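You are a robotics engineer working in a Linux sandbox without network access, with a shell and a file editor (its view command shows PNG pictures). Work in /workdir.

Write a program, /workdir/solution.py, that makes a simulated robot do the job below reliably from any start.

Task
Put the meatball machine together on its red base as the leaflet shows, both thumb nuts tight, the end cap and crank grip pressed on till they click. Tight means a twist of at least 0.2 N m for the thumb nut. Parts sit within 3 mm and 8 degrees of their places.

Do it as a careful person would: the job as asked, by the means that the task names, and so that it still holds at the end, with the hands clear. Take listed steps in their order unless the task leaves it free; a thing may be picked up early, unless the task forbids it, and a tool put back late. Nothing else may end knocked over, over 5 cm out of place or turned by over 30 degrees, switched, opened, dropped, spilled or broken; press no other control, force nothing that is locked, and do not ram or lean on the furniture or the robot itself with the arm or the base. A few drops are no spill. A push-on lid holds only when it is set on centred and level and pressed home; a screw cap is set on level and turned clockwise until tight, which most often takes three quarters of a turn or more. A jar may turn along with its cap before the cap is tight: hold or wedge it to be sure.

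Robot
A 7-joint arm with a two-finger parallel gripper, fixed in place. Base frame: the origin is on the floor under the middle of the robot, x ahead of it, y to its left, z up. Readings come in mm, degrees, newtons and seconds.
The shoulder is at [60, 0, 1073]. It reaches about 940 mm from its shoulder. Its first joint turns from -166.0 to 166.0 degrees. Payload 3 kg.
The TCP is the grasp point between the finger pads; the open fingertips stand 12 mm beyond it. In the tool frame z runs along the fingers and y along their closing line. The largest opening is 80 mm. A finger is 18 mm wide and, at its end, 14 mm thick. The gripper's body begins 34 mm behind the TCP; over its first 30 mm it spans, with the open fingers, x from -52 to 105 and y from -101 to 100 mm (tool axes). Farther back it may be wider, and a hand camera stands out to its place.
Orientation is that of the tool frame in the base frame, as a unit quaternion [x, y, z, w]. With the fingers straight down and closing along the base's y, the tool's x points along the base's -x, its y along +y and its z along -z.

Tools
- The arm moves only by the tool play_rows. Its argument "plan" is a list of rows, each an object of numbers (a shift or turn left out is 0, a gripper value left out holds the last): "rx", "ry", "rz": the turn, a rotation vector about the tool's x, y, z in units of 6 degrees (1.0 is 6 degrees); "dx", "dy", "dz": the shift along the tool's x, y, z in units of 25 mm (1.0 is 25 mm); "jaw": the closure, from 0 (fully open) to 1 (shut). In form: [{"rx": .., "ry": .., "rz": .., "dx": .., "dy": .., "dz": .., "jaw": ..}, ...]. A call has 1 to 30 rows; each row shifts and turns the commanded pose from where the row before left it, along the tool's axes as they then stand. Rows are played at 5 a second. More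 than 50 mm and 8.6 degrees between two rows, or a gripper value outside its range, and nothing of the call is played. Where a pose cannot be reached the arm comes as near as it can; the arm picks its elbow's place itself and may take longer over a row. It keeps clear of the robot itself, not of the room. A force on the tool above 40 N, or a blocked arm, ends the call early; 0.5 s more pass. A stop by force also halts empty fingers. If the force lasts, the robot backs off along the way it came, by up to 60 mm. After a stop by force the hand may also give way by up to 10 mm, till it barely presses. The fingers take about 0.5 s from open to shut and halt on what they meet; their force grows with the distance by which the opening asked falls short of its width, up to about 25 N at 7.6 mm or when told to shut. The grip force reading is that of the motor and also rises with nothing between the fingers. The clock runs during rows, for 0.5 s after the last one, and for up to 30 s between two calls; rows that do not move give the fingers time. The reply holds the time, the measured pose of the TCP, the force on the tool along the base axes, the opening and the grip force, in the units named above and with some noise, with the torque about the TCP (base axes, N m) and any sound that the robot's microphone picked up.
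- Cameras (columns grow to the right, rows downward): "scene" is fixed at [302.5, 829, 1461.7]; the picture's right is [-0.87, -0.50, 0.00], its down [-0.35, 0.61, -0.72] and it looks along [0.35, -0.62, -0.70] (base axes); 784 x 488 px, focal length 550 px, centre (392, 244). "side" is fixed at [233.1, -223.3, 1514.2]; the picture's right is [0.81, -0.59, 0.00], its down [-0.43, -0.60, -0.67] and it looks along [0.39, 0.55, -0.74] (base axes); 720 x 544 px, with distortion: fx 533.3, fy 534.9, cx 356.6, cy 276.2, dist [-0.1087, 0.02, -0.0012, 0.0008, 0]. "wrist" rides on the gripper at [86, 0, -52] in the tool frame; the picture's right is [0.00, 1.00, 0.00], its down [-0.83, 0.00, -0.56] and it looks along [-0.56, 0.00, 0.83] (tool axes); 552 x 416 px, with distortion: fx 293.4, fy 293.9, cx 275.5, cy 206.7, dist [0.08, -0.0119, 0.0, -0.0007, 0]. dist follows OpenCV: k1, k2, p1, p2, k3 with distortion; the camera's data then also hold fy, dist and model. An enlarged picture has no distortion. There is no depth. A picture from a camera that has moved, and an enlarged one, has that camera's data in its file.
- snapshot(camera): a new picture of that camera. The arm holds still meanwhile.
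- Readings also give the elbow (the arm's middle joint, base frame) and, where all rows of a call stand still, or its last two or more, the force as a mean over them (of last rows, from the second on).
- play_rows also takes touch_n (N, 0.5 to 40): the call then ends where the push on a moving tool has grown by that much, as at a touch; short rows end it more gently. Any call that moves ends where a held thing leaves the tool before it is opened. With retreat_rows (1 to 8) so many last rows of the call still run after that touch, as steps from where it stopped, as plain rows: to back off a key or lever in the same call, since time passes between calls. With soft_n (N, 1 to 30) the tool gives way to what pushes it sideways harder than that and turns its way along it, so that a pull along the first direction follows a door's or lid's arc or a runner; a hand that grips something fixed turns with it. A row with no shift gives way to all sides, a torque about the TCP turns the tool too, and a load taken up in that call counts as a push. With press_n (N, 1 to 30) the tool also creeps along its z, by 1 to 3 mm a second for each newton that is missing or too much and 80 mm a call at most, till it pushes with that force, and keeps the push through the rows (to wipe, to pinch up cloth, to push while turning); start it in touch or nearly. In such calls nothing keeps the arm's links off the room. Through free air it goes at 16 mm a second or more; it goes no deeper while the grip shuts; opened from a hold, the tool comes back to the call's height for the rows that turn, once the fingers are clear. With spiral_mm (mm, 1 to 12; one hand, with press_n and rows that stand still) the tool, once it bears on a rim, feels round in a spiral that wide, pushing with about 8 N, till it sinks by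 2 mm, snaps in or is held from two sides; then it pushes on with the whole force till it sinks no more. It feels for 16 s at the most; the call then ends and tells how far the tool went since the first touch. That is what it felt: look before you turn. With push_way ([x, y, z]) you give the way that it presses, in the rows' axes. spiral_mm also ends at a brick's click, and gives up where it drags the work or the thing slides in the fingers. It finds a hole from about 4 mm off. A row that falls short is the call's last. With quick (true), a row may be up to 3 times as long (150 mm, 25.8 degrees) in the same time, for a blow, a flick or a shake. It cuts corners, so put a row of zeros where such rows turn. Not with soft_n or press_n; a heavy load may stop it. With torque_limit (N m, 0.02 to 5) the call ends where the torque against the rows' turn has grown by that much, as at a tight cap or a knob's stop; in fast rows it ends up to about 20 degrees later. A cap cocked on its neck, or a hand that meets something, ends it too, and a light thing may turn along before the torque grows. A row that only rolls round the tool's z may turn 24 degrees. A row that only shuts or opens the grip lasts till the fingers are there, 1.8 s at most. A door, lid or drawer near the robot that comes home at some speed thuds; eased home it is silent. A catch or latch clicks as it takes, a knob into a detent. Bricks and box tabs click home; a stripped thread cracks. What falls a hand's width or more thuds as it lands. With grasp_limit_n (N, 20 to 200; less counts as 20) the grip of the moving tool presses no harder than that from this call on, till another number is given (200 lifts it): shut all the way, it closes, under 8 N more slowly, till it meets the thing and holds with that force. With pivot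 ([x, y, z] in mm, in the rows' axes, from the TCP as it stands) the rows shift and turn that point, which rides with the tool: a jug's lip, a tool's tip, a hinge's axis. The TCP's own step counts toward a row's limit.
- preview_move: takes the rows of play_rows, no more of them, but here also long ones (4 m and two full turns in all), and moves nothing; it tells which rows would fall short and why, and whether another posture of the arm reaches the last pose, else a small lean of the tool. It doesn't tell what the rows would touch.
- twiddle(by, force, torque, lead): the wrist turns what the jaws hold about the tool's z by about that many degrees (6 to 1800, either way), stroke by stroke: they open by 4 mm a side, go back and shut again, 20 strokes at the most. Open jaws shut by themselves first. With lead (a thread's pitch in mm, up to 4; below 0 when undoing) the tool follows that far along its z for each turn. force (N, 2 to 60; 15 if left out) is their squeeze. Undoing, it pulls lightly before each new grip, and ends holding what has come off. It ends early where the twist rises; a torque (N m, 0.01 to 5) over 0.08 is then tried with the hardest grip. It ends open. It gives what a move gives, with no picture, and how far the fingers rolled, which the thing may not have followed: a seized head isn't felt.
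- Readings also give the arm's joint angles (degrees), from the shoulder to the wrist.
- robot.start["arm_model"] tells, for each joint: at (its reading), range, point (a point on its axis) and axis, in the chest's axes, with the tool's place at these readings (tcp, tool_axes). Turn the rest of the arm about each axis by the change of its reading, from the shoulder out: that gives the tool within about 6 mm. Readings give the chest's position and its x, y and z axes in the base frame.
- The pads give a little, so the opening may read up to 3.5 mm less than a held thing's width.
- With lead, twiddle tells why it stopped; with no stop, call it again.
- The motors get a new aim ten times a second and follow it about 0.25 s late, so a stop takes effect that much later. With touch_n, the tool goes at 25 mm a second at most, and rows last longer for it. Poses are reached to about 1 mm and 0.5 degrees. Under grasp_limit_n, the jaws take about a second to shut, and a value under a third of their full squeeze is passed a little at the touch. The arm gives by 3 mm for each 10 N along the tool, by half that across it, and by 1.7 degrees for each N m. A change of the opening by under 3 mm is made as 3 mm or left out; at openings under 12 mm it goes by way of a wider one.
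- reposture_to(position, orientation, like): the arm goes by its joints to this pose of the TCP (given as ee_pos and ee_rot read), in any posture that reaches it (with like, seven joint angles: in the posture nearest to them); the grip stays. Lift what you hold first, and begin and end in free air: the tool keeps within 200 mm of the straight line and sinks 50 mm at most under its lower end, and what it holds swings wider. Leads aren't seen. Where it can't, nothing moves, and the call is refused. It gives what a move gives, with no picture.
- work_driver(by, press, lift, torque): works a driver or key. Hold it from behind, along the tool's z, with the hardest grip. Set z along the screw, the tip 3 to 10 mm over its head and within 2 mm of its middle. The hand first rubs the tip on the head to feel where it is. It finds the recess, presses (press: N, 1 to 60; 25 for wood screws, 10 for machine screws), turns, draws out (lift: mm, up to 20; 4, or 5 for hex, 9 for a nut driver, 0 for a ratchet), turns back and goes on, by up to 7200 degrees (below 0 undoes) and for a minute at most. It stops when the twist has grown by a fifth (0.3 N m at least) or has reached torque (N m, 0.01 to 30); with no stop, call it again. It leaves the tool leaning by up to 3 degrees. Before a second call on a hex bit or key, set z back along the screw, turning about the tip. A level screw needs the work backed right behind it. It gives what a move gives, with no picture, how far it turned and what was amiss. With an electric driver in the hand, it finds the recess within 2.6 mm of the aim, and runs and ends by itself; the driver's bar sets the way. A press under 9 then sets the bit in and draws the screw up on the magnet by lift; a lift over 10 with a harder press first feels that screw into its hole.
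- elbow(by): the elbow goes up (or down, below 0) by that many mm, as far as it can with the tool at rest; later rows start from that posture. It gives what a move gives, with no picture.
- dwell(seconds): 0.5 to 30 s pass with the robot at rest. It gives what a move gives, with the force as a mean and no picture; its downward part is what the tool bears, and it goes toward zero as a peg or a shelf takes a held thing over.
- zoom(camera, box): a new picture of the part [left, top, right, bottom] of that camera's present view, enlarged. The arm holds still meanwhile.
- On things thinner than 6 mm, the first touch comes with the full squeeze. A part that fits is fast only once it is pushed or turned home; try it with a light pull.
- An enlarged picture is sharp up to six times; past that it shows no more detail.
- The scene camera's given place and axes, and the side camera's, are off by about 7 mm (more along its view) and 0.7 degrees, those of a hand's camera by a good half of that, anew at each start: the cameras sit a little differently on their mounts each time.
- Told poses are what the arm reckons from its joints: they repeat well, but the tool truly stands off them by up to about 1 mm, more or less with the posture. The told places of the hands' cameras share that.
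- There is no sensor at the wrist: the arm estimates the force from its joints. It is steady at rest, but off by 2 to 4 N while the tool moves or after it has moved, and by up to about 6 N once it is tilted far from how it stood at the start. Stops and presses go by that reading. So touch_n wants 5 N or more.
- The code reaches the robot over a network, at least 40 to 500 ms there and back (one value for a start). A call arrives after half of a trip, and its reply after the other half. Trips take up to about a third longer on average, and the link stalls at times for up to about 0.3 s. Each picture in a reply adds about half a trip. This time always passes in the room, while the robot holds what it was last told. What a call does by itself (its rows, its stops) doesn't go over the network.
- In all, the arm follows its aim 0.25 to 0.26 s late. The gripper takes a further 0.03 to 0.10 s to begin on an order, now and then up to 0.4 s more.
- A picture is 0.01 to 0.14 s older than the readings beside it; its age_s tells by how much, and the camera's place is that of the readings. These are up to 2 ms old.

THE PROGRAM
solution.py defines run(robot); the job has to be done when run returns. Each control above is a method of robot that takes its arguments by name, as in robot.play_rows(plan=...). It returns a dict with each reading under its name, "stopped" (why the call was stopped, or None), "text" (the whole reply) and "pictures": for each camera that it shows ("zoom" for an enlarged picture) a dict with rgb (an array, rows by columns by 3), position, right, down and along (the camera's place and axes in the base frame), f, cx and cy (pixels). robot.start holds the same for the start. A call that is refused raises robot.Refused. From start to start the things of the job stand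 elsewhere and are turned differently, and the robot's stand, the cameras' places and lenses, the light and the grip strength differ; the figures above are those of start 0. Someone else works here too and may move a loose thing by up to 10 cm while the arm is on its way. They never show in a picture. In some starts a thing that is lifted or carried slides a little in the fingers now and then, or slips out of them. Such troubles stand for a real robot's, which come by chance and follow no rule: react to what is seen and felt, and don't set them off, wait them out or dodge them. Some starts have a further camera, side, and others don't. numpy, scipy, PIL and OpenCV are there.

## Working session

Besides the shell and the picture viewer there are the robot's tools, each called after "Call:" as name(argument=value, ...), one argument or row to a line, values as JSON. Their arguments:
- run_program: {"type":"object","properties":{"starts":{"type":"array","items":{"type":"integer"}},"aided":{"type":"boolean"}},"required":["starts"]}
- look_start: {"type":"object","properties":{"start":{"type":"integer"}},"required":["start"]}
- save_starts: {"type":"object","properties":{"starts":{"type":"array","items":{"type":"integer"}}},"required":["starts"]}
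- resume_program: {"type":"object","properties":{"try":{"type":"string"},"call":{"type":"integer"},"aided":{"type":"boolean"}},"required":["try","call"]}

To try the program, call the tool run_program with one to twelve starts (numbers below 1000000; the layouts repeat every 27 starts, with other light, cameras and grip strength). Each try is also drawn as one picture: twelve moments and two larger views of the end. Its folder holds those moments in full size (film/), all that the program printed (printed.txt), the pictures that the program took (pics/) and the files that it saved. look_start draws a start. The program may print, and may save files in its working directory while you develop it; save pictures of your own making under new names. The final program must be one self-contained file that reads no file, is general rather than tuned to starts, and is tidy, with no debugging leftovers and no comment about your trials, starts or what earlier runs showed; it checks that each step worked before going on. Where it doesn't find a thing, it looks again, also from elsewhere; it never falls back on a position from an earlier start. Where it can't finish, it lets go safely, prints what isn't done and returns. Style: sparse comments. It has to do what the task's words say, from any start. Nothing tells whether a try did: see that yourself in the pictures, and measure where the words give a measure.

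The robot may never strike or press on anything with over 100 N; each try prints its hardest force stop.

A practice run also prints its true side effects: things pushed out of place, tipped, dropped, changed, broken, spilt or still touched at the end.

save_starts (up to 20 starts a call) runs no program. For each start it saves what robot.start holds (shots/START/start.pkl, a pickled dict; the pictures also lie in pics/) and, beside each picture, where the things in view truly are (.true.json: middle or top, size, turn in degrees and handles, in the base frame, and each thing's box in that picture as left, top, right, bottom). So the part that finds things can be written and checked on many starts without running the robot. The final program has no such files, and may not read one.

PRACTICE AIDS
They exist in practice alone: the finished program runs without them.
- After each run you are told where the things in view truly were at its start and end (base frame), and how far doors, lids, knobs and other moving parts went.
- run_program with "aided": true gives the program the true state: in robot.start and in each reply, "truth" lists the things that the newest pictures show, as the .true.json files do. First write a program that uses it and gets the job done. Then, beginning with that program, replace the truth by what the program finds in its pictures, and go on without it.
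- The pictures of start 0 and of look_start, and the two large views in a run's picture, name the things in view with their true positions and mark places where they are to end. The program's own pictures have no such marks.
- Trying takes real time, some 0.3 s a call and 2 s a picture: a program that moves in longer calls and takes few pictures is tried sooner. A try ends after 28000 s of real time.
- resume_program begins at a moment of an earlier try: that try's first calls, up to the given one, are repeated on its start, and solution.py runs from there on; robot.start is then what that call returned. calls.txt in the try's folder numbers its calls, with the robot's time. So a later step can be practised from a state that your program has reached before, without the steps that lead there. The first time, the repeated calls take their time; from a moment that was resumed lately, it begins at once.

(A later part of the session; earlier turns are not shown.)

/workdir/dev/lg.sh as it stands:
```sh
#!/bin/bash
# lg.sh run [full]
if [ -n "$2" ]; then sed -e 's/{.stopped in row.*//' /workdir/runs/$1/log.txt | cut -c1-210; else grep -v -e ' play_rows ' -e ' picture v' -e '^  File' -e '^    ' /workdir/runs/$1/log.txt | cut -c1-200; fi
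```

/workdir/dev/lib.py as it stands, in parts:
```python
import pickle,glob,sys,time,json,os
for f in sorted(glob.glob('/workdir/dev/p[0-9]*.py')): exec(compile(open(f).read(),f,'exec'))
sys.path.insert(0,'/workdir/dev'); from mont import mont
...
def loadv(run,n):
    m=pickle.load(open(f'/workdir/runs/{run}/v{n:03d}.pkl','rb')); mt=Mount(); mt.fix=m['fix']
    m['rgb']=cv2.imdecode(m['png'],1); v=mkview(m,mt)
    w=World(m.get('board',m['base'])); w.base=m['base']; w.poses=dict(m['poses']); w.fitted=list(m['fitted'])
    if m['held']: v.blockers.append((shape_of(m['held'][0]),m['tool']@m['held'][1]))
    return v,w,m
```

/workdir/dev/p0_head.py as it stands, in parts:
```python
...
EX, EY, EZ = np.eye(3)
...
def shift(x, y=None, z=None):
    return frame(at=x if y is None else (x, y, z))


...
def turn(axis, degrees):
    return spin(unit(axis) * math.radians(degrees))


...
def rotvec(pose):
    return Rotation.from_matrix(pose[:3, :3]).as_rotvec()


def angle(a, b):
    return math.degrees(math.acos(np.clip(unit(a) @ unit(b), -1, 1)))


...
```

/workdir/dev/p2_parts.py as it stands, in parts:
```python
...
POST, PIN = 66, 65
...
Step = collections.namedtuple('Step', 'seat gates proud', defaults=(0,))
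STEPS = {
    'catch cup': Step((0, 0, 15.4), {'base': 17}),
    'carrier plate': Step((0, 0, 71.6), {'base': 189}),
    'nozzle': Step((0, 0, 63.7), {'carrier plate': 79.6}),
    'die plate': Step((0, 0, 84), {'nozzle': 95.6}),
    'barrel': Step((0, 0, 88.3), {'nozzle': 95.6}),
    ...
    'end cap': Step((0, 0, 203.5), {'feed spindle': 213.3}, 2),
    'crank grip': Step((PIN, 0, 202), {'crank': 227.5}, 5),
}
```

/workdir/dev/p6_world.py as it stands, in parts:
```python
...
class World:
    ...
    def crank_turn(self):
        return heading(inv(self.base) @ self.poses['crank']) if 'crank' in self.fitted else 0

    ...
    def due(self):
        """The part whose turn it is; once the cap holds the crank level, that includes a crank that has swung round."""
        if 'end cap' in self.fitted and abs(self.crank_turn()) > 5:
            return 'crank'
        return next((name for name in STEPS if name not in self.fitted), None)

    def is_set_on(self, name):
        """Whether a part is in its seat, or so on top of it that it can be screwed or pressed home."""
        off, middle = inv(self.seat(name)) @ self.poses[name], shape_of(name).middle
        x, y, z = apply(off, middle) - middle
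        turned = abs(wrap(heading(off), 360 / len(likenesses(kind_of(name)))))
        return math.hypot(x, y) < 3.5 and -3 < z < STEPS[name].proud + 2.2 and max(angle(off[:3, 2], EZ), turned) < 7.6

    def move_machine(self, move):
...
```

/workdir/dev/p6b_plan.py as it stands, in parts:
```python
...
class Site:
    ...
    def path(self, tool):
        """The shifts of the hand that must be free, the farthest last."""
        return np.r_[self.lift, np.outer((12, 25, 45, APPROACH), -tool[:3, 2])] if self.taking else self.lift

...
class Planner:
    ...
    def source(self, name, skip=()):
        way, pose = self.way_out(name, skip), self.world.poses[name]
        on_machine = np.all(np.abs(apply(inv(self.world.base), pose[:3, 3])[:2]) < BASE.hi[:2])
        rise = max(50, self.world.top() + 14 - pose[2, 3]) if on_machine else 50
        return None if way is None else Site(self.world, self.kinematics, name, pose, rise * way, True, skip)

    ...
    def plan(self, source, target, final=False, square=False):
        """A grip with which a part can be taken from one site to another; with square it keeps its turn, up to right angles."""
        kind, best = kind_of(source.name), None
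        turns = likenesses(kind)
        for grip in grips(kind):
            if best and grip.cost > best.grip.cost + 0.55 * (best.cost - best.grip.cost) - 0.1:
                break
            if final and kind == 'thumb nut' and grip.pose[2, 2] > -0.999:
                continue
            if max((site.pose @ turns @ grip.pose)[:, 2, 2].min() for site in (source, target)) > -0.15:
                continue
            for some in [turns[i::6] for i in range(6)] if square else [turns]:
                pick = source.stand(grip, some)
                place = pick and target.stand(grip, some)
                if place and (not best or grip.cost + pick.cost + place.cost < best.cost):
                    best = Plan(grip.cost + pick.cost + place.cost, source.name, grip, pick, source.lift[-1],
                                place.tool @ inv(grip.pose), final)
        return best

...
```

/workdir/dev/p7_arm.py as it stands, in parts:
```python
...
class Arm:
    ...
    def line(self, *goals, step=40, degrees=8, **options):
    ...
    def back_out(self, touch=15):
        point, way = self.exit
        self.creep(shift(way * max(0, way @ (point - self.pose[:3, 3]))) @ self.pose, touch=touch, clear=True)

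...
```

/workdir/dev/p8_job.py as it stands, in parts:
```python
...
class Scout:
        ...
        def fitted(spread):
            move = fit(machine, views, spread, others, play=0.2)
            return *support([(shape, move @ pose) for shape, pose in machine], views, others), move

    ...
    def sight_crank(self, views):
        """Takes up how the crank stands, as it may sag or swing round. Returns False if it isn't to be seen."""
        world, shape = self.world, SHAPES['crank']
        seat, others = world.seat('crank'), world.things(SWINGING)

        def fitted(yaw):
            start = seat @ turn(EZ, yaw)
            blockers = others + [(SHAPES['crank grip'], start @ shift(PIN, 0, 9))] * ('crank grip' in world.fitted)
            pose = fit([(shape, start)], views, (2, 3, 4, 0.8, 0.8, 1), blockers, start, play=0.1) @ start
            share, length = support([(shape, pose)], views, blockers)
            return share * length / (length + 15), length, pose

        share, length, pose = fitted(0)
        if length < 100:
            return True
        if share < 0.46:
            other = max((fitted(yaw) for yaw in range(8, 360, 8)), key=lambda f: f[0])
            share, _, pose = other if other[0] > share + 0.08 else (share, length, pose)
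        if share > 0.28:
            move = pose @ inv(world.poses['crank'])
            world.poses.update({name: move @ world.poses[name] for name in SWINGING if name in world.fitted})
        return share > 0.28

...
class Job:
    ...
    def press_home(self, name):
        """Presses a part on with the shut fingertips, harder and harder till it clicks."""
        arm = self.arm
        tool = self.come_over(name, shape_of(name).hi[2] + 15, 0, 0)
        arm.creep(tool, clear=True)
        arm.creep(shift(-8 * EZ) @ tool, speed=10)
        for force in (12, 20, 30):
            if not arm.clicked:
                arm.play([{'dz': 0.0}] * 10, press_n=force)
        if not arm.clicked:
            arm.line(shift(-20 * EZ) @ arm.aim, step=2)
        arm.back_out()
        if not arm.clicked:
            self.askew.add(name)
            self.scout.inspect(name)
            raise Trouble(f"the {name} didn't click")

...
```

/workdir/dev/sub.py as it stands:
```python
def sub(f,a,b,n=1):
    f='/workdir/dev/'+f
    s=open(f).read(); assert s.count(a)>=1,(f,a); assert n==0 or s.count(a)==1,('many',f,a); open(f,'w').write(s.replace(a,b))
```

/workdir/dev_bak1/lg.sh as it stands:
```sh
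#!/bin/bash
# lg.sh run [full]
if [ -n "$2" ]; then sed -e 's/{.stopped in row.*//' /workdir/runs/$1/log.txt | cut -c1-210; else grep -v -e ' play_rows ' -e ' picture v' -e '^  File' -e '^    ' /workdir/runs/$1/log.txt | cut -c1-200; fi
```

```bash
cd /workdir; dev/lg.sh 018_start5 f | grep -v -e 'picture v' | cut -c1-175 | sed -n '20,200p'
```

```text
[550 1033s/51]     play_rows 1 {} (256.7 -88.2 292.9 | 19.9 -20.4 yaw -38) F [ 0.3 -3.7 -0.6] Tz -0.16 w 31.9  
[551 1038s/55]     reposture_to 0 {} (240.9 -130.4 103.0 | -1.1 -9.6 yaw 90) F [ 0.  -2.5  0.5] Tz -0.23 w 31.9  {'dq': np.float64(1.0), 'q': array([   3.,    3.,   -1.,  152.
[552 1038s/55]   resting 66 66 66 (239.7 -144.1 -0.8 | 0.0 -0.1 yaw 90) err [-0.2  0.6 -0. ] tilt 0
[553 1041s/58]     play_rows 12 {'touch_n': 8} (239.9 -138.9 46.9 | -0.4 -9.8 yaw 90) F [ 0.  -2.3  2.7] Tz 0.05 w 31.9  
[554 1041s/59]   resting 66 66 64 (239.5 -144.2 -0.8 | 0.0 -0.1 yaw 90) err [-0.4  0.5 -0.1] tilt 0
[555 1043s/60]     play_rows 1 {'touch_n': 8} (239.4 -140.4 42.9 | -0.4 -9.8 yaw 90) F [ 0.9 -3.3  0.6] Tz 0.11 w 31.9  
[556 1046s/63]     play_rows 9 {'touch_n': 8} (239.2 -144.4 19.5 | -0.4 -9.8 yaw 90) F [ 0.6 -0.5  1.4] Tz 0.01 w 31.9  
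[557 1047s/66]     play_rows 1 {} (239.1 -144.2 19.6 | -0.3 -10.2 yaw 90) F [-0.2 -2.5  1.3] Tz 0.0 w 16.7  
[558 1050s/74]     play_rows 10 {'touch_n': 15} (239.4 -144.6 68.8 | -0.3 -10.4 yaw 90) F [ 1.4 -1.1 -1.6] Tz -0.14 w 16.7  
[558 1050s/74]   grasped w 16.7 force 30.7
[559 1050s/75]   hold q 66 68 moved [ 0.5 -0.7 -0.1] rot [ 0.3  0.1 -0.1] (238.5 -144.6 48.4 | 0.5 0.2 yaw 90) err [-0.3  0.2  0.1] tilt 0
[560 1053s/79]     reposture_to 0 {} (238.8 -145.1 288.9 | -0.3 -10.4 yaw 90) F [ 2.5 -2.3 -0.7] Tz -0.03 w 16.7  {'dq': np.float64(0.4), 'q': array([   3.,  -22.,   -0.,  145
[561 1057s/84]     reposture_to 0 {} (0.9 0.5 481.6 | 9.6 -2.2 yaw 165) F [-0.3 -2.5 -1.8] Tz -0.08 w 16.7  {'dq': np.float64(1.1), 'q': array([ -33.,   34.,   89.,   80.,  -3
[562 1058s/87]     reposture_to 0 {} (0.5 0.3 261.2 | 9.8 -2.2 yaw 165) F [-0.4 -2.   0.5] Tz 0.04 w 16.7  {'dq': np.float64(0.3), 'q': array([ -31.,   28.,   68.,  109.,  -34
[562 1058s/87]   brought, open 32 (0.5 0.3 261.2 | 9.8 -2.2 yaw 165) q [ -31.   28.   68.  109.  -34.   72. -205.]
[563 1058s/88]   hold q 64 64 moved [0.  0.6 0.5] rot [-0.5 -0.2  0.1] (0.5 0.3 240.2 | -0.3 -0.6 yaw 165) err [-0.1  0.4 -0.4] tilt 1
[563 1058s/88]   crank True (0.2 -0.2 194.2 | 0.8 0.3 yaw 1) err [-1.1  1.3  1.5] tilt 5 [(-90.0, 5)]
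[563 1058s/88]   sight True 0.54/1199 0.60/360 moved [-0.3 -0.3  0.2] total [0.6 0.4 0.5] -0.1
[563 1058s/88]   gates (-0.8 0.2 213.3 | -0.0 0.0 yaw 165)
[564 1060s/91]     play_rows 1 {'touch_n': 8} (-0.3 0.2 260.9 | 9.5 -2.9 yaw 165) F [-1.4 -2.9  0. ] Tz 0.05 w 16.7  
[565 1062s/93]     play_rows 4 {'touch_n': 8} (-1.0 -0.1 241.5 | 9.5 -2.9 yaw 165) F [-0.3 -1.6  1.7] Tz 0.13 w 16.7  
[566 1062s/94]   hold q 66 66 moved [0.1 0.3 0.4] rot [-0.1  0.1  0. ] (-1.1 0.0 220.1 | 0.1 -0.1 yaw 165) err [ 0.  -0.2 -0.3] tilt 0
[566 1062s/94]   crank True (-0.1 -0.2 194.4 | 1.1 0.8 yaw 1) err [-1.2  1.4  1.5] tilt 5 [(-90.0, 5)]
[566 1062s/94]   sight True 0.55/2107 0.61/615 moved [0.1 0.  0. ] total [0.7 0.4 0.5] -0.2
[566 1062s/94]   gates (-0.9 0.2 213.3 | -0.0 0.0 yaw 165)
[567 1065s/100]     play_rows 6 {'touch_n': 8} (-0.8 0.6 231.0 | 9.5 -2.9 yaw 165) F [ 0.  -1.5  1.8] Tz 0.02 w 16.7  
[568 1067s/111]     play_rows 4 {'touch_n': 8} (-1.5 0.1 225.4 | 9.5 -2.9 yaw 165) F [-0.7 -4.   2.8] Tz 0.05 w 16.7  
[568 1067s/111]   LOWER short -1.5 (-1.6 0.2 204.0 | 0.1 -0.1 yaw 165)
[569 1068s/116]     play_rows 1 {} (-1.2 0.1 224.5 | 9.5 -2.9 yaw 165) F [-0.1 -2.2  0.8] Tz 0.0 w 31.9  
[570 1070s/118]     play_rows 8 {'touch_n': 8} (-1.3 -0.1 261.5 | 9.5 -2.9 yaw 165) F [ 0.1 -2.7  0.4] Tz -0.15 w 31.9  
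[571 1070s/120]   crank True (0.3 -0.2 193.9 | 0.7 0.2 yaw 1) err [-1.4  1.2  1.2] tilt 5 [(-90.0, 5)]
[571 1070s/120]   sight True 0.54/1405 0.48/381 0.23/327 0.16/330 moved [-0.4 -0.  -0. ] total [0.3 0.4 0.5] -0.2
[571 1070s/120]   INSPECT end cap up 1.8 q 63 63 63 (0.0 -0.1 205.3 | 0.5 0.1 yaw 165) err [-1.2  0.6 -0.1] tilt 2 [([575.0, 259.0, 964.0], -15.0)]
[571 1070s/120] ADVANCE end cap grip force 0.1
[572 1073s/122]     play_rows 1 {} (-0.8 -0.1 261.2 | 9.5 -2.9 yaw 165) F [ 0.2 -2.8  0.4] Tz -0.15 w 0.0  
[573 1075s/123]     reposture_to 0 {} (-1.1 -0.4 390.5 | 9.5 -2.9 yaw 165) F [-1.1 -2.  -1. ] Tz -0.04 w 0.0  {'dq': np.float64(0.4), 'q': array([ -38.,   31.,   84.,   95.,  
[574 1079s/127]     reposture_to 0 {} (-26.9 -19.1 289.7 | 12.2 -7.4 yaw 12) F [-0.3 -2.2  1.1] Tz -0.04 w 0.0  {'dq': np.float64(1.8), 'q': array([ -7.,  18.,  44., 103., -18
[575 1084s/130]     reposture_to 0 {} (0.0 -0.1 336.5 | -0.0 0.1 yaw -150) F [-0.7 -3.3 -0.1] Tz 0.1 w 0.0  {'dq': np.float64(0.9), 'q': array([ 28.,   4.,  -1., 110.,   0.,  
[576 1085s/131]     reposture_to 0 {} (-0.2 -0.1 276.5 | -0.0 0.1 yaw -150) F [ 1.6 -3.6 -0.8] Tz 0.03 w 0.0  {'dq': np.float64(0.6), 'q': array([ 27.,   8.,  -1., 116.,   0.,
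[577 1085s/132]   crank True (-0.0 0.2 193.5 | 2.0 -0.9 yaw -1) err [-1.3  0.   0.5] tilt 5 [(-90.0, 5)]
[577 1085s/132]   sight True 0.53/1591 0.53/378 moved [ 0.1 -0.5  0.4] total [ 0.3 -0.1  0.8] 0.3
[577 1085s/132]   INSPECT end cap up 0.3 q 61 59 63 (0.5 0.3 203.8 | 0.8 0.1 yaw 165) err [-0.6  0.6 -1.2] tilt 2 [([575.0, 259.0, 964.0], -15.0)]
[578 1089s/135]     play_rows 9 {'touch_n': 8} (0.5 0.7 233.8 | 0.0 -0.1 yaw -151) F [-1.1 -1.7  1. ] Tz 0.03 w 0.0  
[579 1090s/143]     play_rows 4 {'touch_n': 8} (-0.2 1.4 232.7 | -0.0 0.1 yaw -151) F [-0.6 -1.5  2.3] Tz 0.01 w 0.0 stopped in row 4: TOUCH 
[580 1093s/163]     play_rows 10 {'press_n': 12} (-0.2 1.5 232.5 | -0.2 0.3 yaw -151) F [-0.2 -2.6 11.5] Tz 0.04 w 0.0  
[581 1096s/182]     play_rows 10 {'press_n': 20} (-0.1 1.9 232.4 | -0.3 0.7 yaw -150) F [-0.4 -2.2 19.5] Tz -0.02 w 0.0  
[582 1099s/203]     play_rows 10 {'press_n': 30} (-0.6 2.4 231.4 | -0.3 0.7 yaw -150) F [-3.8 -4.5 29.2] Tz -0.1 w 0.0  {'heard': 'snap'}
[583 1100s/215]     play_rows 9 {'touch_n': 15} (-0.3 2.1 231.7 | -0.3 0.3 yaw -151) F [ 0.6 -3.   1.8] Tz -0.03 w 0.0 stopped in row 2: TOUCH 
[583 1100s/215]   TROUBLE in advance the move was stopped: stopped in row 2: the force on the tool changed by as much as was asked; the commanded pose now lies on the row's li
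[583 1100s/215] RECOVER
[584 1102s/226]     dwell 0 {'seconds': 0.5} (0.5 0.8 231.7 | -0.1 -0.3 yaw -151) F [ 0.  -1.9  2.2] Tz -0.12 w 0.0  
[585 1103s/235]     play_rows 1 {} (0.5 0.7 231.7 | -0.1 -0.3 yaw -151) F [-0.1 -1.8  0.4] Tz -0.08 w 9.9  
[586 1105s/244]     play_rows 9 {'touch_n': 25} (0.3 0.5 275.5 | -0.1 -0.1 yaw -150) F [-0.5 -1.1 -0.4] Tz -0.09 w 9.9  
[586 1105s/244] ADVANCE end cap grip force 0.0
[587 1107s/245]     play_rows 1 {} (0.3 0.4 275.2 | -0.1 -0.3 yaw -150) F [-0.5 -1.1 -0.3] Tz -0.09 w 0.0  
[588 1108s/246]     reposture_to 0 {} (0.6 0.5 274.2 | -0.0 -0.2 yaw -150) F [-0.8 -1.  -0.5] Tz -0.06 w 0.0  {'dq': np.float64(0.3), 'q': array([ 27.,   8.,  -0., 116.,   0.,
[589 1108s/247]   crank True (-0.0 0.3 193.5 | -0.1 -1.0 yaw 0) err [-0.8 -0.2  1. ] tilt 1 [(-89.0, 1)]
[589 1108s/247]   sight True 0.53/1604 0.57/369 moved [0.1 0.1 0.3] total [ 0.4 -0.   1.1] 0.4
[589 1108s/247]   INSPECT end cap up -0.2 q 60 55 59 (0.0 0.3 203.3 | 0.2 -0.1 yaw 164) err [-0.  -0.3 -0.4] tilt 1 [([576.0, 260.0, 963.0], -15.0)]
[590 1111s/251]     play_rows 9 {'touch_n': 8} (0.2 0.5 233.5 | -0.0 -0.2 yaw -150) F [ 0.7 -2.4  1.6] Tz -0.03 w 0.0  
[591 1113s/260]     play_rows 4 {'touch_n': 8} (-0.0 1.0 231.7 | -0.0 -0.2 yaw -150) F [-0.1 -1.7  1.4] Tz 0.04 w 0.0 stopped in row 4: TOUCH 
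[592 1116s/269]     play_rows 9 {'touch_n': 15} (0.3 -0.2 274.1 | -0.1 -0.1 yaw -150) F [ 1.2 -1.1 -1.9] Tz -0.14 w 0.0  
[593 1116s/270]   crank True (-0.5 0.9 193.4 | -0.1 -0.5 yaw -1) err [-1.4 -0.2  0.8] tilt 1 [(-90.0, 1)]
[593 1116s/270]   sight True 0.54/1584 0.57/372 moved [-0.2 -0.2  0. ] total [ 0.3 -0.2  1.1] 0.4
[593 1116s/270]   INSPECT end cap up -0.3 q 58 54 59 (-0.3 0.8 203.2 | 0.0 0.2 yaw 164) err [-0.6  0.  -0.5] tilt 1 [([576.0, 260.0, 963.0], -15.0)]
[593 1116s/270] ADVANCE crank grip grip force 24.6
[593 1116s/277]   TAKE crank grip final cost 4.2 w 20.0 open 34 tau 50 (233.6 -30.0 7.4 | 28.5 61.3 yaw 65) q [-7. 39.  2. 96. 13. 80. 17.]
[594 1125s/285]     play_rows 1 {} (0.5 -0.0 273.8 | -0.0 -0.2 yaw -150) F [ 1.3 -1.1 -1.9] Tz -0.15 w 33.8  
[595 1127s/287]     reposture_to 0 {} (0.9 0.1 404.0 | -0.1 -0.1 yaw -150) F [ 0.8 -2.7  1.9] Tz -0.06 w 33.8  {'dq': np.float64(0.4), 'q': array([ 26.,   3.,   0., 103.,   0.
[596 1130s/289]     reposture_to 0 {} (269.6 35.0 84.0 | -17.0 -31.8 yaw -118) F [ 2.5 -1.   1. ] Tz -0.11 w 33.8  {'dq': np.float64(0.6), 'q': array([-7., 39.,  1., 96., 13.,
[597 1130s/290]   resting 63 63 (233.6 -30.3 8.0 | 28.5 61.5 yaw 66) err [-0.5 -0.2 -0.9] tilt 87
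[598 1133s/293]     play_rows 12 {'touch_n': 8} (252.8 5.4 38.4 | -17.3 -32.9 yaw -119) F [ 3.3 -3.6  1. ] Tz -0.16 w 33.8  
[599 1133s/294]   resting 64 61 (233.7 -30.2 8.2 | 28.5 61.5 yaw 66) err [-0.4 -0.1 -0.6] tilt 87
[600 1135s/295]     play_rows 1 {'touch_n': 8} (252.1 3.8 36.1 | -17.3 -32.9 yaw -119) F [ 0.8 -3.7  0.3] Tz -0.26 w 33.8  
[601 1138s/298]     play_rows 9 {'touch_n': 8} (244.6 -9.3 16.5 | -17.3 -32.9 yaw -118) F [ 2.3 -2.4  0.8] Tz -0.18 w 33.8  
[602 1139s/301]     play_rows 1 {} (244.8 -9.2 16.7 | -17.4 -32.8 yaw -118) F [ 2.3 -2.4  0.8] Tz -0.17 w 20.5  
[603 1142s/312]     play_rows 10 {'touch_n': 15} (245.2 -9.5 66.6 | -17.3 -32.9 yaw -119) F [ 1.8 -3.  -1.9] Tz -0.25 w 20.5  
[603 1142s/312]   grasped w 20.5 force 31.3
[604 1142s/313]   hold q 72 73 moved [0.4 0.1 0. ] rot [ 0.6 -1.1 -0.8] (234.3 -30.2 57.8 | 27.6 62.3 yaw 64) err [-0.1  0.1 -0.8] tilt 87
[605 1144s/316]     reposture_to 0 {} (245.0 -9.7 197.2 | -17.3 -32.7 yaw -118) F [ 1.2 -3.1 -0.6] Tz -0.43 w 20.5  {'dq': np.float64(0.1), 'q': array([ -6.,  22.,   2., 106.,
[606 1150s/325]     reposture_to 0 {} (61.1 5.7 395.1 | 22.1 -40.7 yaw 118) F [ 0.  -2.8 -0.3] Tz -0.31 w 20.5  {'dq': np.float64(6.0), 'q': array([  21.,   42.,    5.,   46.,
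[607 1152s/327]     reposture_to 0 {} (61.2 6.0 264.7 | 22.5 -40.5 yaw 118) F [ 0.9 -3.5  1. ] Tz -0.25 w 20.5  {'dq': np.float64(3.4), 'q': array([  22.,   39.,    3.,   70.,
[607 1152s/327]   brought, open 36 (61.2 6.0 264.7 | 22.5 -40.5 yaw 118) q [  22.   39.    3.   70.   -8.  120. -186.]
[608 1152s/329]   hold q 75 77 moved [ 0.3 -0.7 -0.4] rot [0.4 0.3 0. ] (64.2 -0.4 241.0 | 0.3 -0.3 yaw -61) err [ 0.  -0.7  0.3] tilt 0
[608 1152s/329]   crank True (0.2 0.1 193.7 | 0.4 -1.0 yaw -0) err [-1.  -0.4  0.5] tilt 1 [(-90.0, 1)]
[608 1152s/329]   sight True 0.51/505 0.57/342 moved [-0.5  0.6 -0.4] total [-0.3  0.4  0.7] 0.3
[608 1152s/329]   gates (65.5 -0.8 227.4 | 0.0 -0.0 yaw -61)
[609 1154s/331]     play_rows 2 {'touch_n': 8} (62.5 6.0 258.3 | 22.6 -40.8 yaw 118) F [ 1.2 -2.6  1.2] Tz -0.21 w 20.5  
[610 1154s/332]   hold q 78 79 moved [0.4 0.  0.3] rot [-0.   0.2  0. ] (65.5 -0.4 234.1 | 0.3 0.0 yaw -61) err [-0.3 -0.3  0. ] tilt 0
[610 1154s/333]   crank True (0.2 0.1 194.0 | 0.6 -1.1 yaw -0) err [-1.  -0.4  0.6] tilt 1 [(-90.0, 1)]
[610 1154s/333]   sight True 0.52/734 0.57/657 moved [ 0.   0.1 -0.1] total [-0.2  0.5  0.7] 0.1
[610 1154s/333]   gates (65.5 -0.8 227.5 | 0.0 -0.0 yaw -61)
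[611 1157s/338]     play_rows 6 {'touch_n': 8} (62.5 5.9 248.0 | 22.9 -40.6 yaw 119) F [ 1.5 -4.3 -1.1] Tz -0.28 w 20.5  
[612 1158s/349]     play_rows 3 {'touch_n': 8} (62.6 5.6 236.9 | 22.9 -40.6 yaw 119) F [ 2.2 -3.6  0.3] Tz -0.23 w 20.5  
[613 1160s/355]     play_rows 5 {'touch_n': 8} (62.6 5.7 228.6 | 22.7 -40.8 yaw 119) F [-0.2 -2.7  1.6] Tz 0.06 w 20.5  
[613 1160s/355]   LOWER short -2.6 (65.6 -0.8 204.4 | 0.3 0.0 yaw -61)
[614 1161s/361]     play_rows 1 {} (62.6 5.8 228.7 | 22.7 -40.8 yaw 119) F [-0.1 -2.9  1.7] Tz 0.05 w 35.7  
[615 1164s/363]     play_rows 8 {'touch_n': 8} (62.4 5.4 266.2 | 22.7 -40.7 yaw 119) F [-0.3 -2.8 -2.3] Tz -0.24 w 35.7  
[616 1164s/364]   crank True (0.8 -0.4 193.8 | 3.3 1.8 yaw -1) err [-0.7 -0.2 -0.2] tilt 5 [(-91.0, 5)]
[616 1164s/364]   sight True 0.46/476 0.51/348 moved [-0.1  0.1 -0.1] total [-0.3  0.5  0.6] -0.0
[616 1164s/364]   INSPECT crank grip up -2.0 q 60 22 75 (66.0 -1.2 200.0 | 5.0 -0.4 yaw -60) err [ 0.  -0.4 -0.3] tilt 5 [([575.0, 193.0, 972.0], -5.0)]
[616 1164s/364] ADVANCE crank grip grip force 0.0
[617 1166s/366]     play_rows 1 {} (62.5 5.5 266.1 | 22.8 -40.7 yaw 119) F [-0.2 -2.8 -2.3] Tz -0.24 w 0.0  
[618 1167s/367]     reposture_to 0 {} (62.3 4.3 325.5 | 23.0 -40.5 yaw 119) F [ 1.1 -3.8 -0.6] Tz -0.32 w 0.0  {'dq': np.float64(0.7), 'q': array([  21.,   39.,    4.,   62., 
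[619 1175s/375]     reposture_to 0 {} (66.0 -1.1 356.6 | 0.2 -0.1 yaw -165) F [ 0.7 -1.3  0.3] Tz 0.0 w 0.0  {'dq': np.float64(4.7), 'q': array([ 25.,  -1.,  -5., 114.,  -0., 
[620 1176s/376]     reposture_to 0 {} (66.1 -1.5 296.9 | 0.2 -0.2 yaw -165) F [-0.2 -1.3  1.3] Tz 0.06 w 0.0  {'dq': np.float64(4.4), 'q': array([ 25.,   2.,  -4., 120.,   0.,
[621 1176s/377]   crank True (0.6 0.5 194.3 | -2.1 0.6 yaw -2) err [-1.4 -0.4  3.4] tilt 5 [(-91.0, 5)]
[621 1176s/377]   sight True 0.56/756 0.46/345 0.28/333 0.18/333 moved [1.1 0.1 0.1] total [0.8 0.6 0.7] -0.1
[621 1176s/377]   INSPECT crank grip up -3.7 q 42 32 55 (66.0 -0.4 198.3 | 4.2 0.6 yaw -60) err [ 0.8  0.8 -1.9] tilt 5 [([575.0, 193.0, 972.0], -5.0)]
[622 1180s/381]     play_rows 9 {'touch_n': 8} (70.0 0.5 255.5 | 0.2 -0.1 yaw -165) F [ 1.4 -0.4  0.3] Tz -0.11 w 0.0  
[623 1182s/392]     play_rows 4 {'touch_n': 8} (69.7 0.5 254.7 | 0.2 -0.1 yaw -165) F [ 0.4 -2.8  1.5] Tz -0.07 w 0.0 stopped in row 4: TOUCH 
[624 1185s/420]     play_rows 10 {'press_n': 12} (69.5 0.8 254.5 | -0.1 -0.0 yaw -165) F [-1.3 -0.7 11.5] Tz 0.01 w 0.0  
[625 1188s/447]     play_rows 10 {'press_n': 20} (69.2 0.7 253.4 | -0.2 0.2 yaw -165) F [-2.3 -2.3 18.4] Tz -0.09 w 0.0  {'heard': 'snap'}
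[626 1190s/460]     play_rows 9 {'touch_n': 15} (70.7 0.0 287.0 | 0.1 0.0 yaw -165) F [ 0.6 -2.2 -2.9] Tz -0.12 w 0.0  
[627 1190s/461]   crank True (0.7 0.2 194.4 | -3.1 -1.1 yaw -2) err [-2.4 -1.4  4.8] tilt 4 [(-91.0, 4)]
[627 1190s/461]   sight True 0.58/761 0.50/342 moved [ 0.1 -0.4 -0.1] total [0.9 0.2 0.5] 0.0
[627 1190s/461]   INSPECT crank grip up -5.1 q 41 21 56 (66.2 -0.5 196.9 | 3.6 0.9 yaw -60) err [ 0.9  0.5 -2.4] tilt 4 [([575.0, 193.0, 971.0], -5.0)]
[627 1190s/461] TEST SWING
[628 1192s/463]     play_rows 1 {} (70.6 0.2 286.8 | 0.1 0.0 yaw -165) F [ 0.6 -2.2 -2.8] Tz -0.12 w 36.9  
[629 1194s/464]     reposture_to 0 {} (65.0 -1.7 277.7 | 0.1 0.0 yaw -169) F [ 0.  -2.9  1.1] Tz 0.12 w 36.9  {'dq': np.float64(4.0), 'q': array([ 25.,   3.,  -4., 122.,   0.,
[630 1194s/465]   crank True (0.2 0.5 194.3 | 1.2 -1.0 yaw -2) err [-1.7 -1.   2.7] tilt 4 [(-91.0, 4)]
[630 1194s/465]   sight True 0.53/1208 0.73/261 moved [-0.1  0.1  0.3] total [0.8 0.3 0.8] -0.1
[631 1198s/469]     play_rows 14 {'touch_n': 8} (65.0 -1.8 238.6 | 0.1 0.0 yaw -169) F [-0.2 -1.5  2.1] Tz -0.02 w 36.9  
[632 1199s/470]     play_rows 1 {} (65.0 -1.8 238.5 | 0.1 0.0 yaw -169) F [-0.2 -1.5  2.1] Tz -0.03 w 28.1  
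[633 1203s/494]     play_rows 15 {'touch_n': 8} (58.3 27.9 238.3 | 0.1 0.0 yaw -169) F [ 0.  -0.5 -2. ] Tz -0.07 w 28.1  
[634 1204s/500]     play_rows 1 {} (58.4 27.8 238.4 | 0.1 0.0 yaw -169) F [ 0.  -0.6 -1.9] Tz -0.07 w 36.9  
[635 1207s/503]     play_rows 8 {'touch_n': 15} (58.5 27.6 278.6 | 0.1 0.0 yaw -169) F [ 1.  -2.8 -1.7] Tz -0.09 w 36.9  
[636 1207s/505]   crank True (-0.1 0.1 193.4 | -0.9 -1.4 yaw 23) err [-2.3 -0.   3. ] tilt 5 [(-67.0, 5)]
[636 1207s/505]   sight True 0.48/1210 0.28/264 0.24/264 0.37/324 moved [-0.1  0.2 -0.2] total [0.7 0.5 0.6] -0.1
[636 1207s/505] ADVANCE crank grip force 0.1
[637 1210s/508]     play_rows 1 {} (58.6 27.4 278.6 | 0.1 0.0 yaw -169) F [ 1.  -2.8 -1.6] Tz -0.1 w 36.9  
[638 1211s/509]     reposture_to 0 {} (60.0 25.4 338.6 | 0.1 0.0 yaw -168) F [-0.8 -2.8 -2.1] Tz -0.1 w 36.9  {'dq': np.float64(3.8), 'q': array([ 24.,   4.,  -4., 110.,   0.,
[639 1212s/510]     reposture_to 0 {} (59.4 25.9 277.9 | 0.1 0.0 yaw -168) F [ 0.3 -2.9  0.1] Tz 0.08 w 36.9  {'dq': np.float64(3.6), 'q': array([ 24.,   8.,  -4., 116.,   0.,
[640 1212s/511]   crank True (-0.0 0.1 193.6 | -1.6 -1.7 yaw 23) err [-2.7 -0.2  3.7] tilt 5 [(-67.0, 5)]
[640 1212s/511]   sight True 0.51/1244 0.55/258 moved [-0.2 -0.1  0.1] total [0.5 0.4 0.6] -0.2
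[641 1217s/516]     play_rows 14 {'touch_n': 8} (59.6 25.9 237.1 | 0.1 0.0 yaw -168) F [ 1.  -2.3  1.2] Tz 0.02 w 36.9  
[642 1218s/517]     play_rows 1 {} (59.7 25.9 236.8 | 0.1 0.0 yaw -168) F [ 0.8 -2.2  0.1] Tz 0.14 w 28.1  
[643 1221s/536]     play_rows 15 {'touch_n': 8} (63.8 12.6 238.6 | 0.0 0.5 yaw -168) F [ 2.9 -1.2  0.5] Tz 0.11 w 28.5 stopped in row 11: TOUCH 
[644 1222s/548]     play_rows 1 {} (64.0 11.7 237.8 | 0.2 0.0 yaw -168) F [ 0.8 -2.2  1. ] Tz 0.03 w 37.6  
[645 1224s/560]     play_rows 8 {'touch_n': 15} (64.3 11.0 276.2 | 0.3 -0.5 yaw -168) F [ 0.5 -2.6 -0.5] Tz -0.08 w 37.6  
[646 1224s/561]   crank True (1.1 -0.3 193.5 | 3.7 1.0 yaw 18) err [-0.9  1.   0.4] tilt 4 [(-73.0, 4)]
[646 1224s/561]   sight True 0.50/1121 0.56/294 moved [-1.   0.7  0.2] total [-0.5  1.1  0.9] -0.6
[646 1224s/561] ADVANCE crank grip force 0.0
[647 1226s/563]     play_rows 1 {} (65.1 10.7 276.1 | 0.3 -0.5 yaw -168) F [ 0.5 -2.5 -0.3] Tz -0.08 w 37.6  
[648 1231s/568]     reposture_to 0 {} (61.9 20.1 338.2 | 0.0 0.2 yaw 9) F [-1.3 -1.5  0.1] Tz -0.09 w 37.6  {'dq': np.float64(3.6), 'q': array([ 17.,   3.,   4., 112.,  -0.,  
[649 1233s/569]     reposture_to 0 {} (61.9 20.1 277.5 | 0.0 0.2 yaw 9) F [ 2.8 -0.4  1.9] Tz 0.01 w 37.6  {'dq': np.float64(3.8), 'q': array([ 17.,   6.,   4., 117.,  -1.,  5
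[650 1233s/571]   crank True (0.6 -0.2 192.5 | 0.8 -0.2 yaw 16) err [-0.9 -0.2  0.9] tilt 4 [(-73.0, 4)]
[650 1233s/571]   sight True 0.42/2610 0.44/2570 0.54/276 moved [ 1.   0.4 -0.3] total [0.5 1.5 0.5] -0.5
[651 1238s/576]     play_rows 14 {'touch_n': 8} (62.7 17.1 237.1 | 0.1 0.0 yaw 7) F [ 0.  -2.1  1.5] Tz 0.03 w 37.6  
[652 1239s/577]     play_rows 1 {} (62.7 17.2 237.3 | 0.1 0.0 yaw 7) F [ 0.1 -2.1  1.5] Tz 0.03 w 28.5  
[653 1243s/606]     play_rows 15 {'touch_n': 8} (64.6 -5.0 237.7 | 0.1 0.0 yaw 7) F [ 1.8 -1.9 -1.1] Tz -0.04 w 28.5  
[654 1244s/610]     play_rows 1 {} (64.7 -4.9 237.7 | 0.1 0.0 yaw 7) F [ 1.8 -1.9 -1.1] Tz -0.03 w 37.6  
[655 1247s/613]     play_rows 9 {'touch_n': 15} (65.2 -5.5 277.8 | 0.1 0.0 yaw 7) F [ 0.4 -3.4 -1.3] Tz -0.14 w 37.6  
[656 1247s/615]   crank True (-0.1 0.2 193.8 | 0.7 0.3 yaw -0) err [-2.3  0.5  1.9] tilt 4 [(-91.0, 4)]
[656 1247s/615]   sight True 0.40/2467 0.43/2482 0.23/267 0.19/285 moved [ 0.2 -0.1 -0.2] total [0.7 1.4 0.3] -0.6
[656 1247s/615] RECOVER
[657 1250s/618]     dwell 0 {'seconds': 0.5} (65.0 -5.3 277.8 | 0.1 0.0 yaw 7) F [ 0.5 -3.5 -1.3] Tz -0.13 w 37.6  
[658 1251s/619]     play_rows 1 {'touch_n': 25} (64.9 -5.1 279.0 | 0.1 0.0 yaw 7) F [ 0.2 -3.1 -2.5] Tz -0.23 w 37.6  
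[659 1253s/621]     reposture_to 0 {} (63.9 -5.7 378.3 | 0.1 0.0 yaw 7) F [-2.   0.  -0.6] Tz -0.1 w 37.6  {'dq': np.float64(0.2), 'q': array([ 17.,  -2.,   4., 112.,   0.,  7
```

View /workdir/runs/018_start5/film.png

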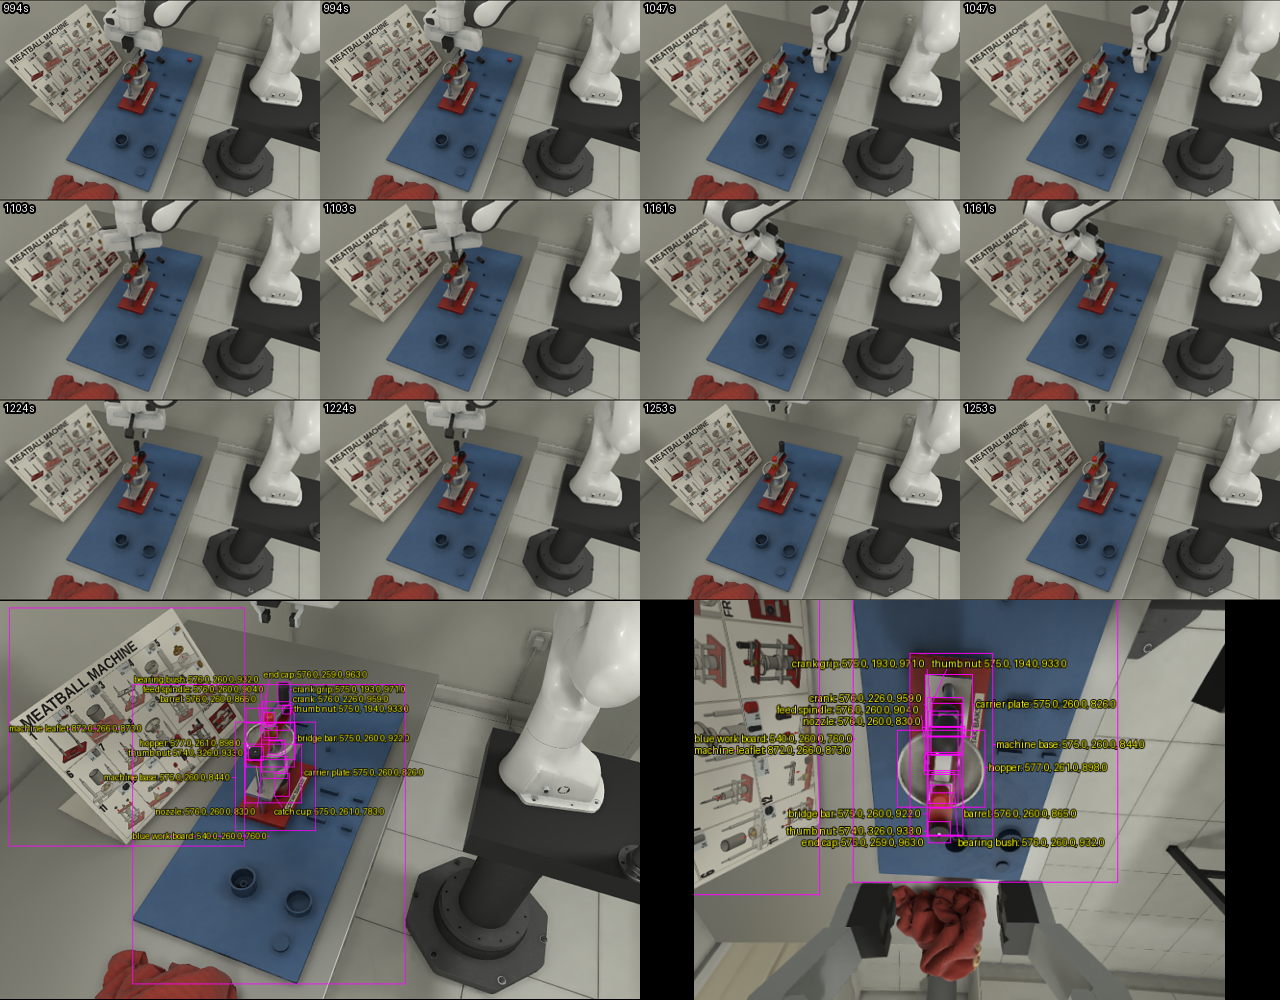

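```bash
cd /workdir; cat > /tmp/e2.py <<'E'
import sys; sys.path.insert(0,'/workdir/dev')
from sub import sub
sub('p6b_plan.py',"place.tool @ inv(grip.pose), final)","place.tool @ inv(pick.tool) @ source.pose, final)")
sub('p2_parts.py',"Step((PIN, 0, 202), {'crank': 227.5}, 5)","Step((PIN, 0, 200.5), {'crank': 227.5}, 3)")
sub('p6_world.py',"""        return math.hypot(x, y) < 3.5 and -3 < z < STEPS[name].proud + 2.2 and max(angle(off[:3, 2], EZ), turned) < 7.6
""","""        proud = STEPS[name].proud
        aside, tilt = (4.5, 10) if proud else (3.5, 7.6)
        return math.hypot(x, y) < aside and -4.5 < z < proud + 2.2 and max(angle(off[:3, 2], EZ), turned) < tilt
""")
sub('p6_world.py',"abs(self.crank_turn()) > 5","abs(self.crank_turn()) > 3.5")
f='p8_job.py'
sub(f,'''            arm.line(shift(-20 * EZ) @ arm.aim, step=2)
        arm.back_out()
''','''            arm.line(shift(-20 * EZ) @ arm.aim, step=2)
        arm.line(shift(10 * EZ) @ arm.aim, step=5)
        arm.back_out()
''')
sub(f,'''        def fitted(yaw):
            start = seat @ turn(EZ, yaw)
''','''        def fitted(yaw, sag):
            start = seat @ turn(EZ, yaw) @ shift(0, 0, sag / 8) @ turn(EY, sag)
''')
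sub(f,"(2, 3, 4, 0.8, 0.8, 1), blockers, start","(2, 1.5, 4, 0.8, 0.8, 0.4), blockers, start")
sub(f,"        share, length, pose = fitted(0)\n","        share, length, pose = max((fitted(0, sag) for sag in (1, 4.5)), key=lambda f: f[0])\n")
sub(f,"max((fitted(yaw) for yaw","max((fitted(yaw, 3) for yaw")
E
python3 /tmp/e2.py; cat > dev/t.py <<'E'
exec(open('/workdir/dev/lib.py').read())
class A: pass
_s=support; L=[]
def support(*a): L.append(_s(*a)); return L[-1]
for run,ns in (('016_start5',range(4,16)),('018_start5',range(8,32))):
  for n in ns:
    try: v,w,m=loadv(run,n)
    except FileNotFoundError: continue
    a=A(); a.world=w; s=Scout(a); t=time.time()
    L.clear(); r=s.sight_crank([v]); T=inv(w.base)@w.poses['crank']
    if L[0][1]>100: print(n,r,' '.join('%.2f/%.0f'%x for x in L[:2]),len(L),T[:3,3],np.degrees(rotvec(T)),[(t['yaw']+90,t['tilt']) for t in m['truth']['crank']],'%.1fs'%(time.time()-t))
E
python3 dev/t.py
```

```text
4 True 0.53/468 0.53/468 2 [ -0.7   -0.47 194.06] [ 0.63  3.83 -0.33] [(0.0, 5)] 0.0s
5 True 0.54/390 0.54/393 2 [ -0.81  -0.84 194.2 ] [ 0.13  4.06 -0.64] [(0.0, 5)] 0.0s
6 True 0.51/414 0.51/411 2 [ -0.65  -0.41 193.98] [ 0.83  3.95 -0.55] [(0.0, 5)] 0.0s
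7 True 0.55/375 0.57/372 2 [ -0.49   0.05 193.84] [ 0.81  3.82 -0.47] [(0.0, 5)] 0.0s
8 True 0.57/375 0.56/369 2 [ -0.67   0.84 193.44] [ 0.27 -0.06 -0.72] [(0.0, 1)] 0.0s
12 True 0.21/297 0.22/312 46 [ -0.6   -0.65 194.11] [  0.95   0.64 -31.4 ] [(-24.0, 2)] 0.8s
13 True 0.35/210 0.23/267 46 [ -0.1   -0.27 193.35] [-1.93  0.83 -0.99] [(-24.0, 2)] 0.8s
14 False 0.23/252 0.19/312 46 [  0.51   0.08 196.47] [ 0.24  2.74 -0.13] [(-24.0, 2)] 0.8s
15 True 0.23/273 0.22/270 46 [ -0.74  -1.21 193.63] [  0.06   1.82 -23.31] [(-24.0, 2)] 0.8s
10 True 0.59/366 0.60/363 2 [  0.01  -0.2  194.17] [-0.25  4.24  0.37] [(0.0, 5)] 0.0s
11 True 0.64/243 0.64/243 2 [ -0.14  -0.19 194.03] [-0.85  4.86  0.17] [(0.0, 5)] 0.0s
12 True 0.49/381 0.52/369 2 [ -0.09   0.01 194.  ] [ 0.21  4.98 -0.12] [(0.0, 5)] 0.0s
13 True 0.53/381 0.56/357 2 [ -0.4    0.11 193.89] [0.74 5.02 0.  ] [(0.0, 5)] 0.0s
14 True 0.57/369 0.56/363 2 [ -0.02   0.32 193.49] [ 0.97 -0.03  0.3 ] [(1.0, 1)] 0.0s
15 True 0.57/372 0.57/369 2 [ -0.55   0.73 194.  ] [0.66 2.9  0.05] [(0.0, 1)] 0.0s
19 True 0.57/342 0.57/342 2 [  0.26  -0.07 193.6 ] [ 0.96  0.39 -0.16] [(0.0, 1)] 0.0s
20 True 0.58/315 0.27/294 2 [  0.32  -0.31 193.82] [ 0.72  0.51 -0.25] [(0.0, 1)] 0.0s
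21 True 0.50/348 0.51/345 2 [  0.82  -0.2  193.92] [-1.87  3.55 -0.81] [(-1.0, 5)] 0.0s
22 True 0.42/345 0.43/327 46 [  0.47   0.02 193.72] [   4.31    1.04 -178.62] [(-1.0, 5)] 0.7s
23 True 0.67/192 0.65/183 2 [  0.48   0.13 193.5 ] [ 1.36  0.69 -1.1 ] [(-1.0, 4)] 0.0s
24 True 0.70/261 0.70/261 2 [  0.36   0.48 193.55] [ 1.15  1.05 -1.52] [(-1.0, 4)] 0.0s
25 True 0.59/279 0.59/282 2 [ -0.08   0.17 194.  ] [ 1.34  4.39 22.48] [(23.0, 5)] 0.0s
26 True 0.59/264 0.64/267 2 [ -0.09   0.24 193.81] [-4.96  3.88 22.8 ] [(23.0, 5)] 0.0s
27 True 0.68/198 0.67/255 2 [  1.36  -0.35 193.58] [-0.29  2.05 16.86] [(17.0, 4)] 0.0s
28 True 0.55/195 0.55/207 2 [  0.86  -0.1  193.28] [-0.04  2.94 15.67] [(17.0, 4)] 0.0s
29 True 0.63/165 0.60/159 2 [  1.05   0.26 193.26] [-0.19  2.74 -0.56] [(-1.0, 4)] 0.0s
```

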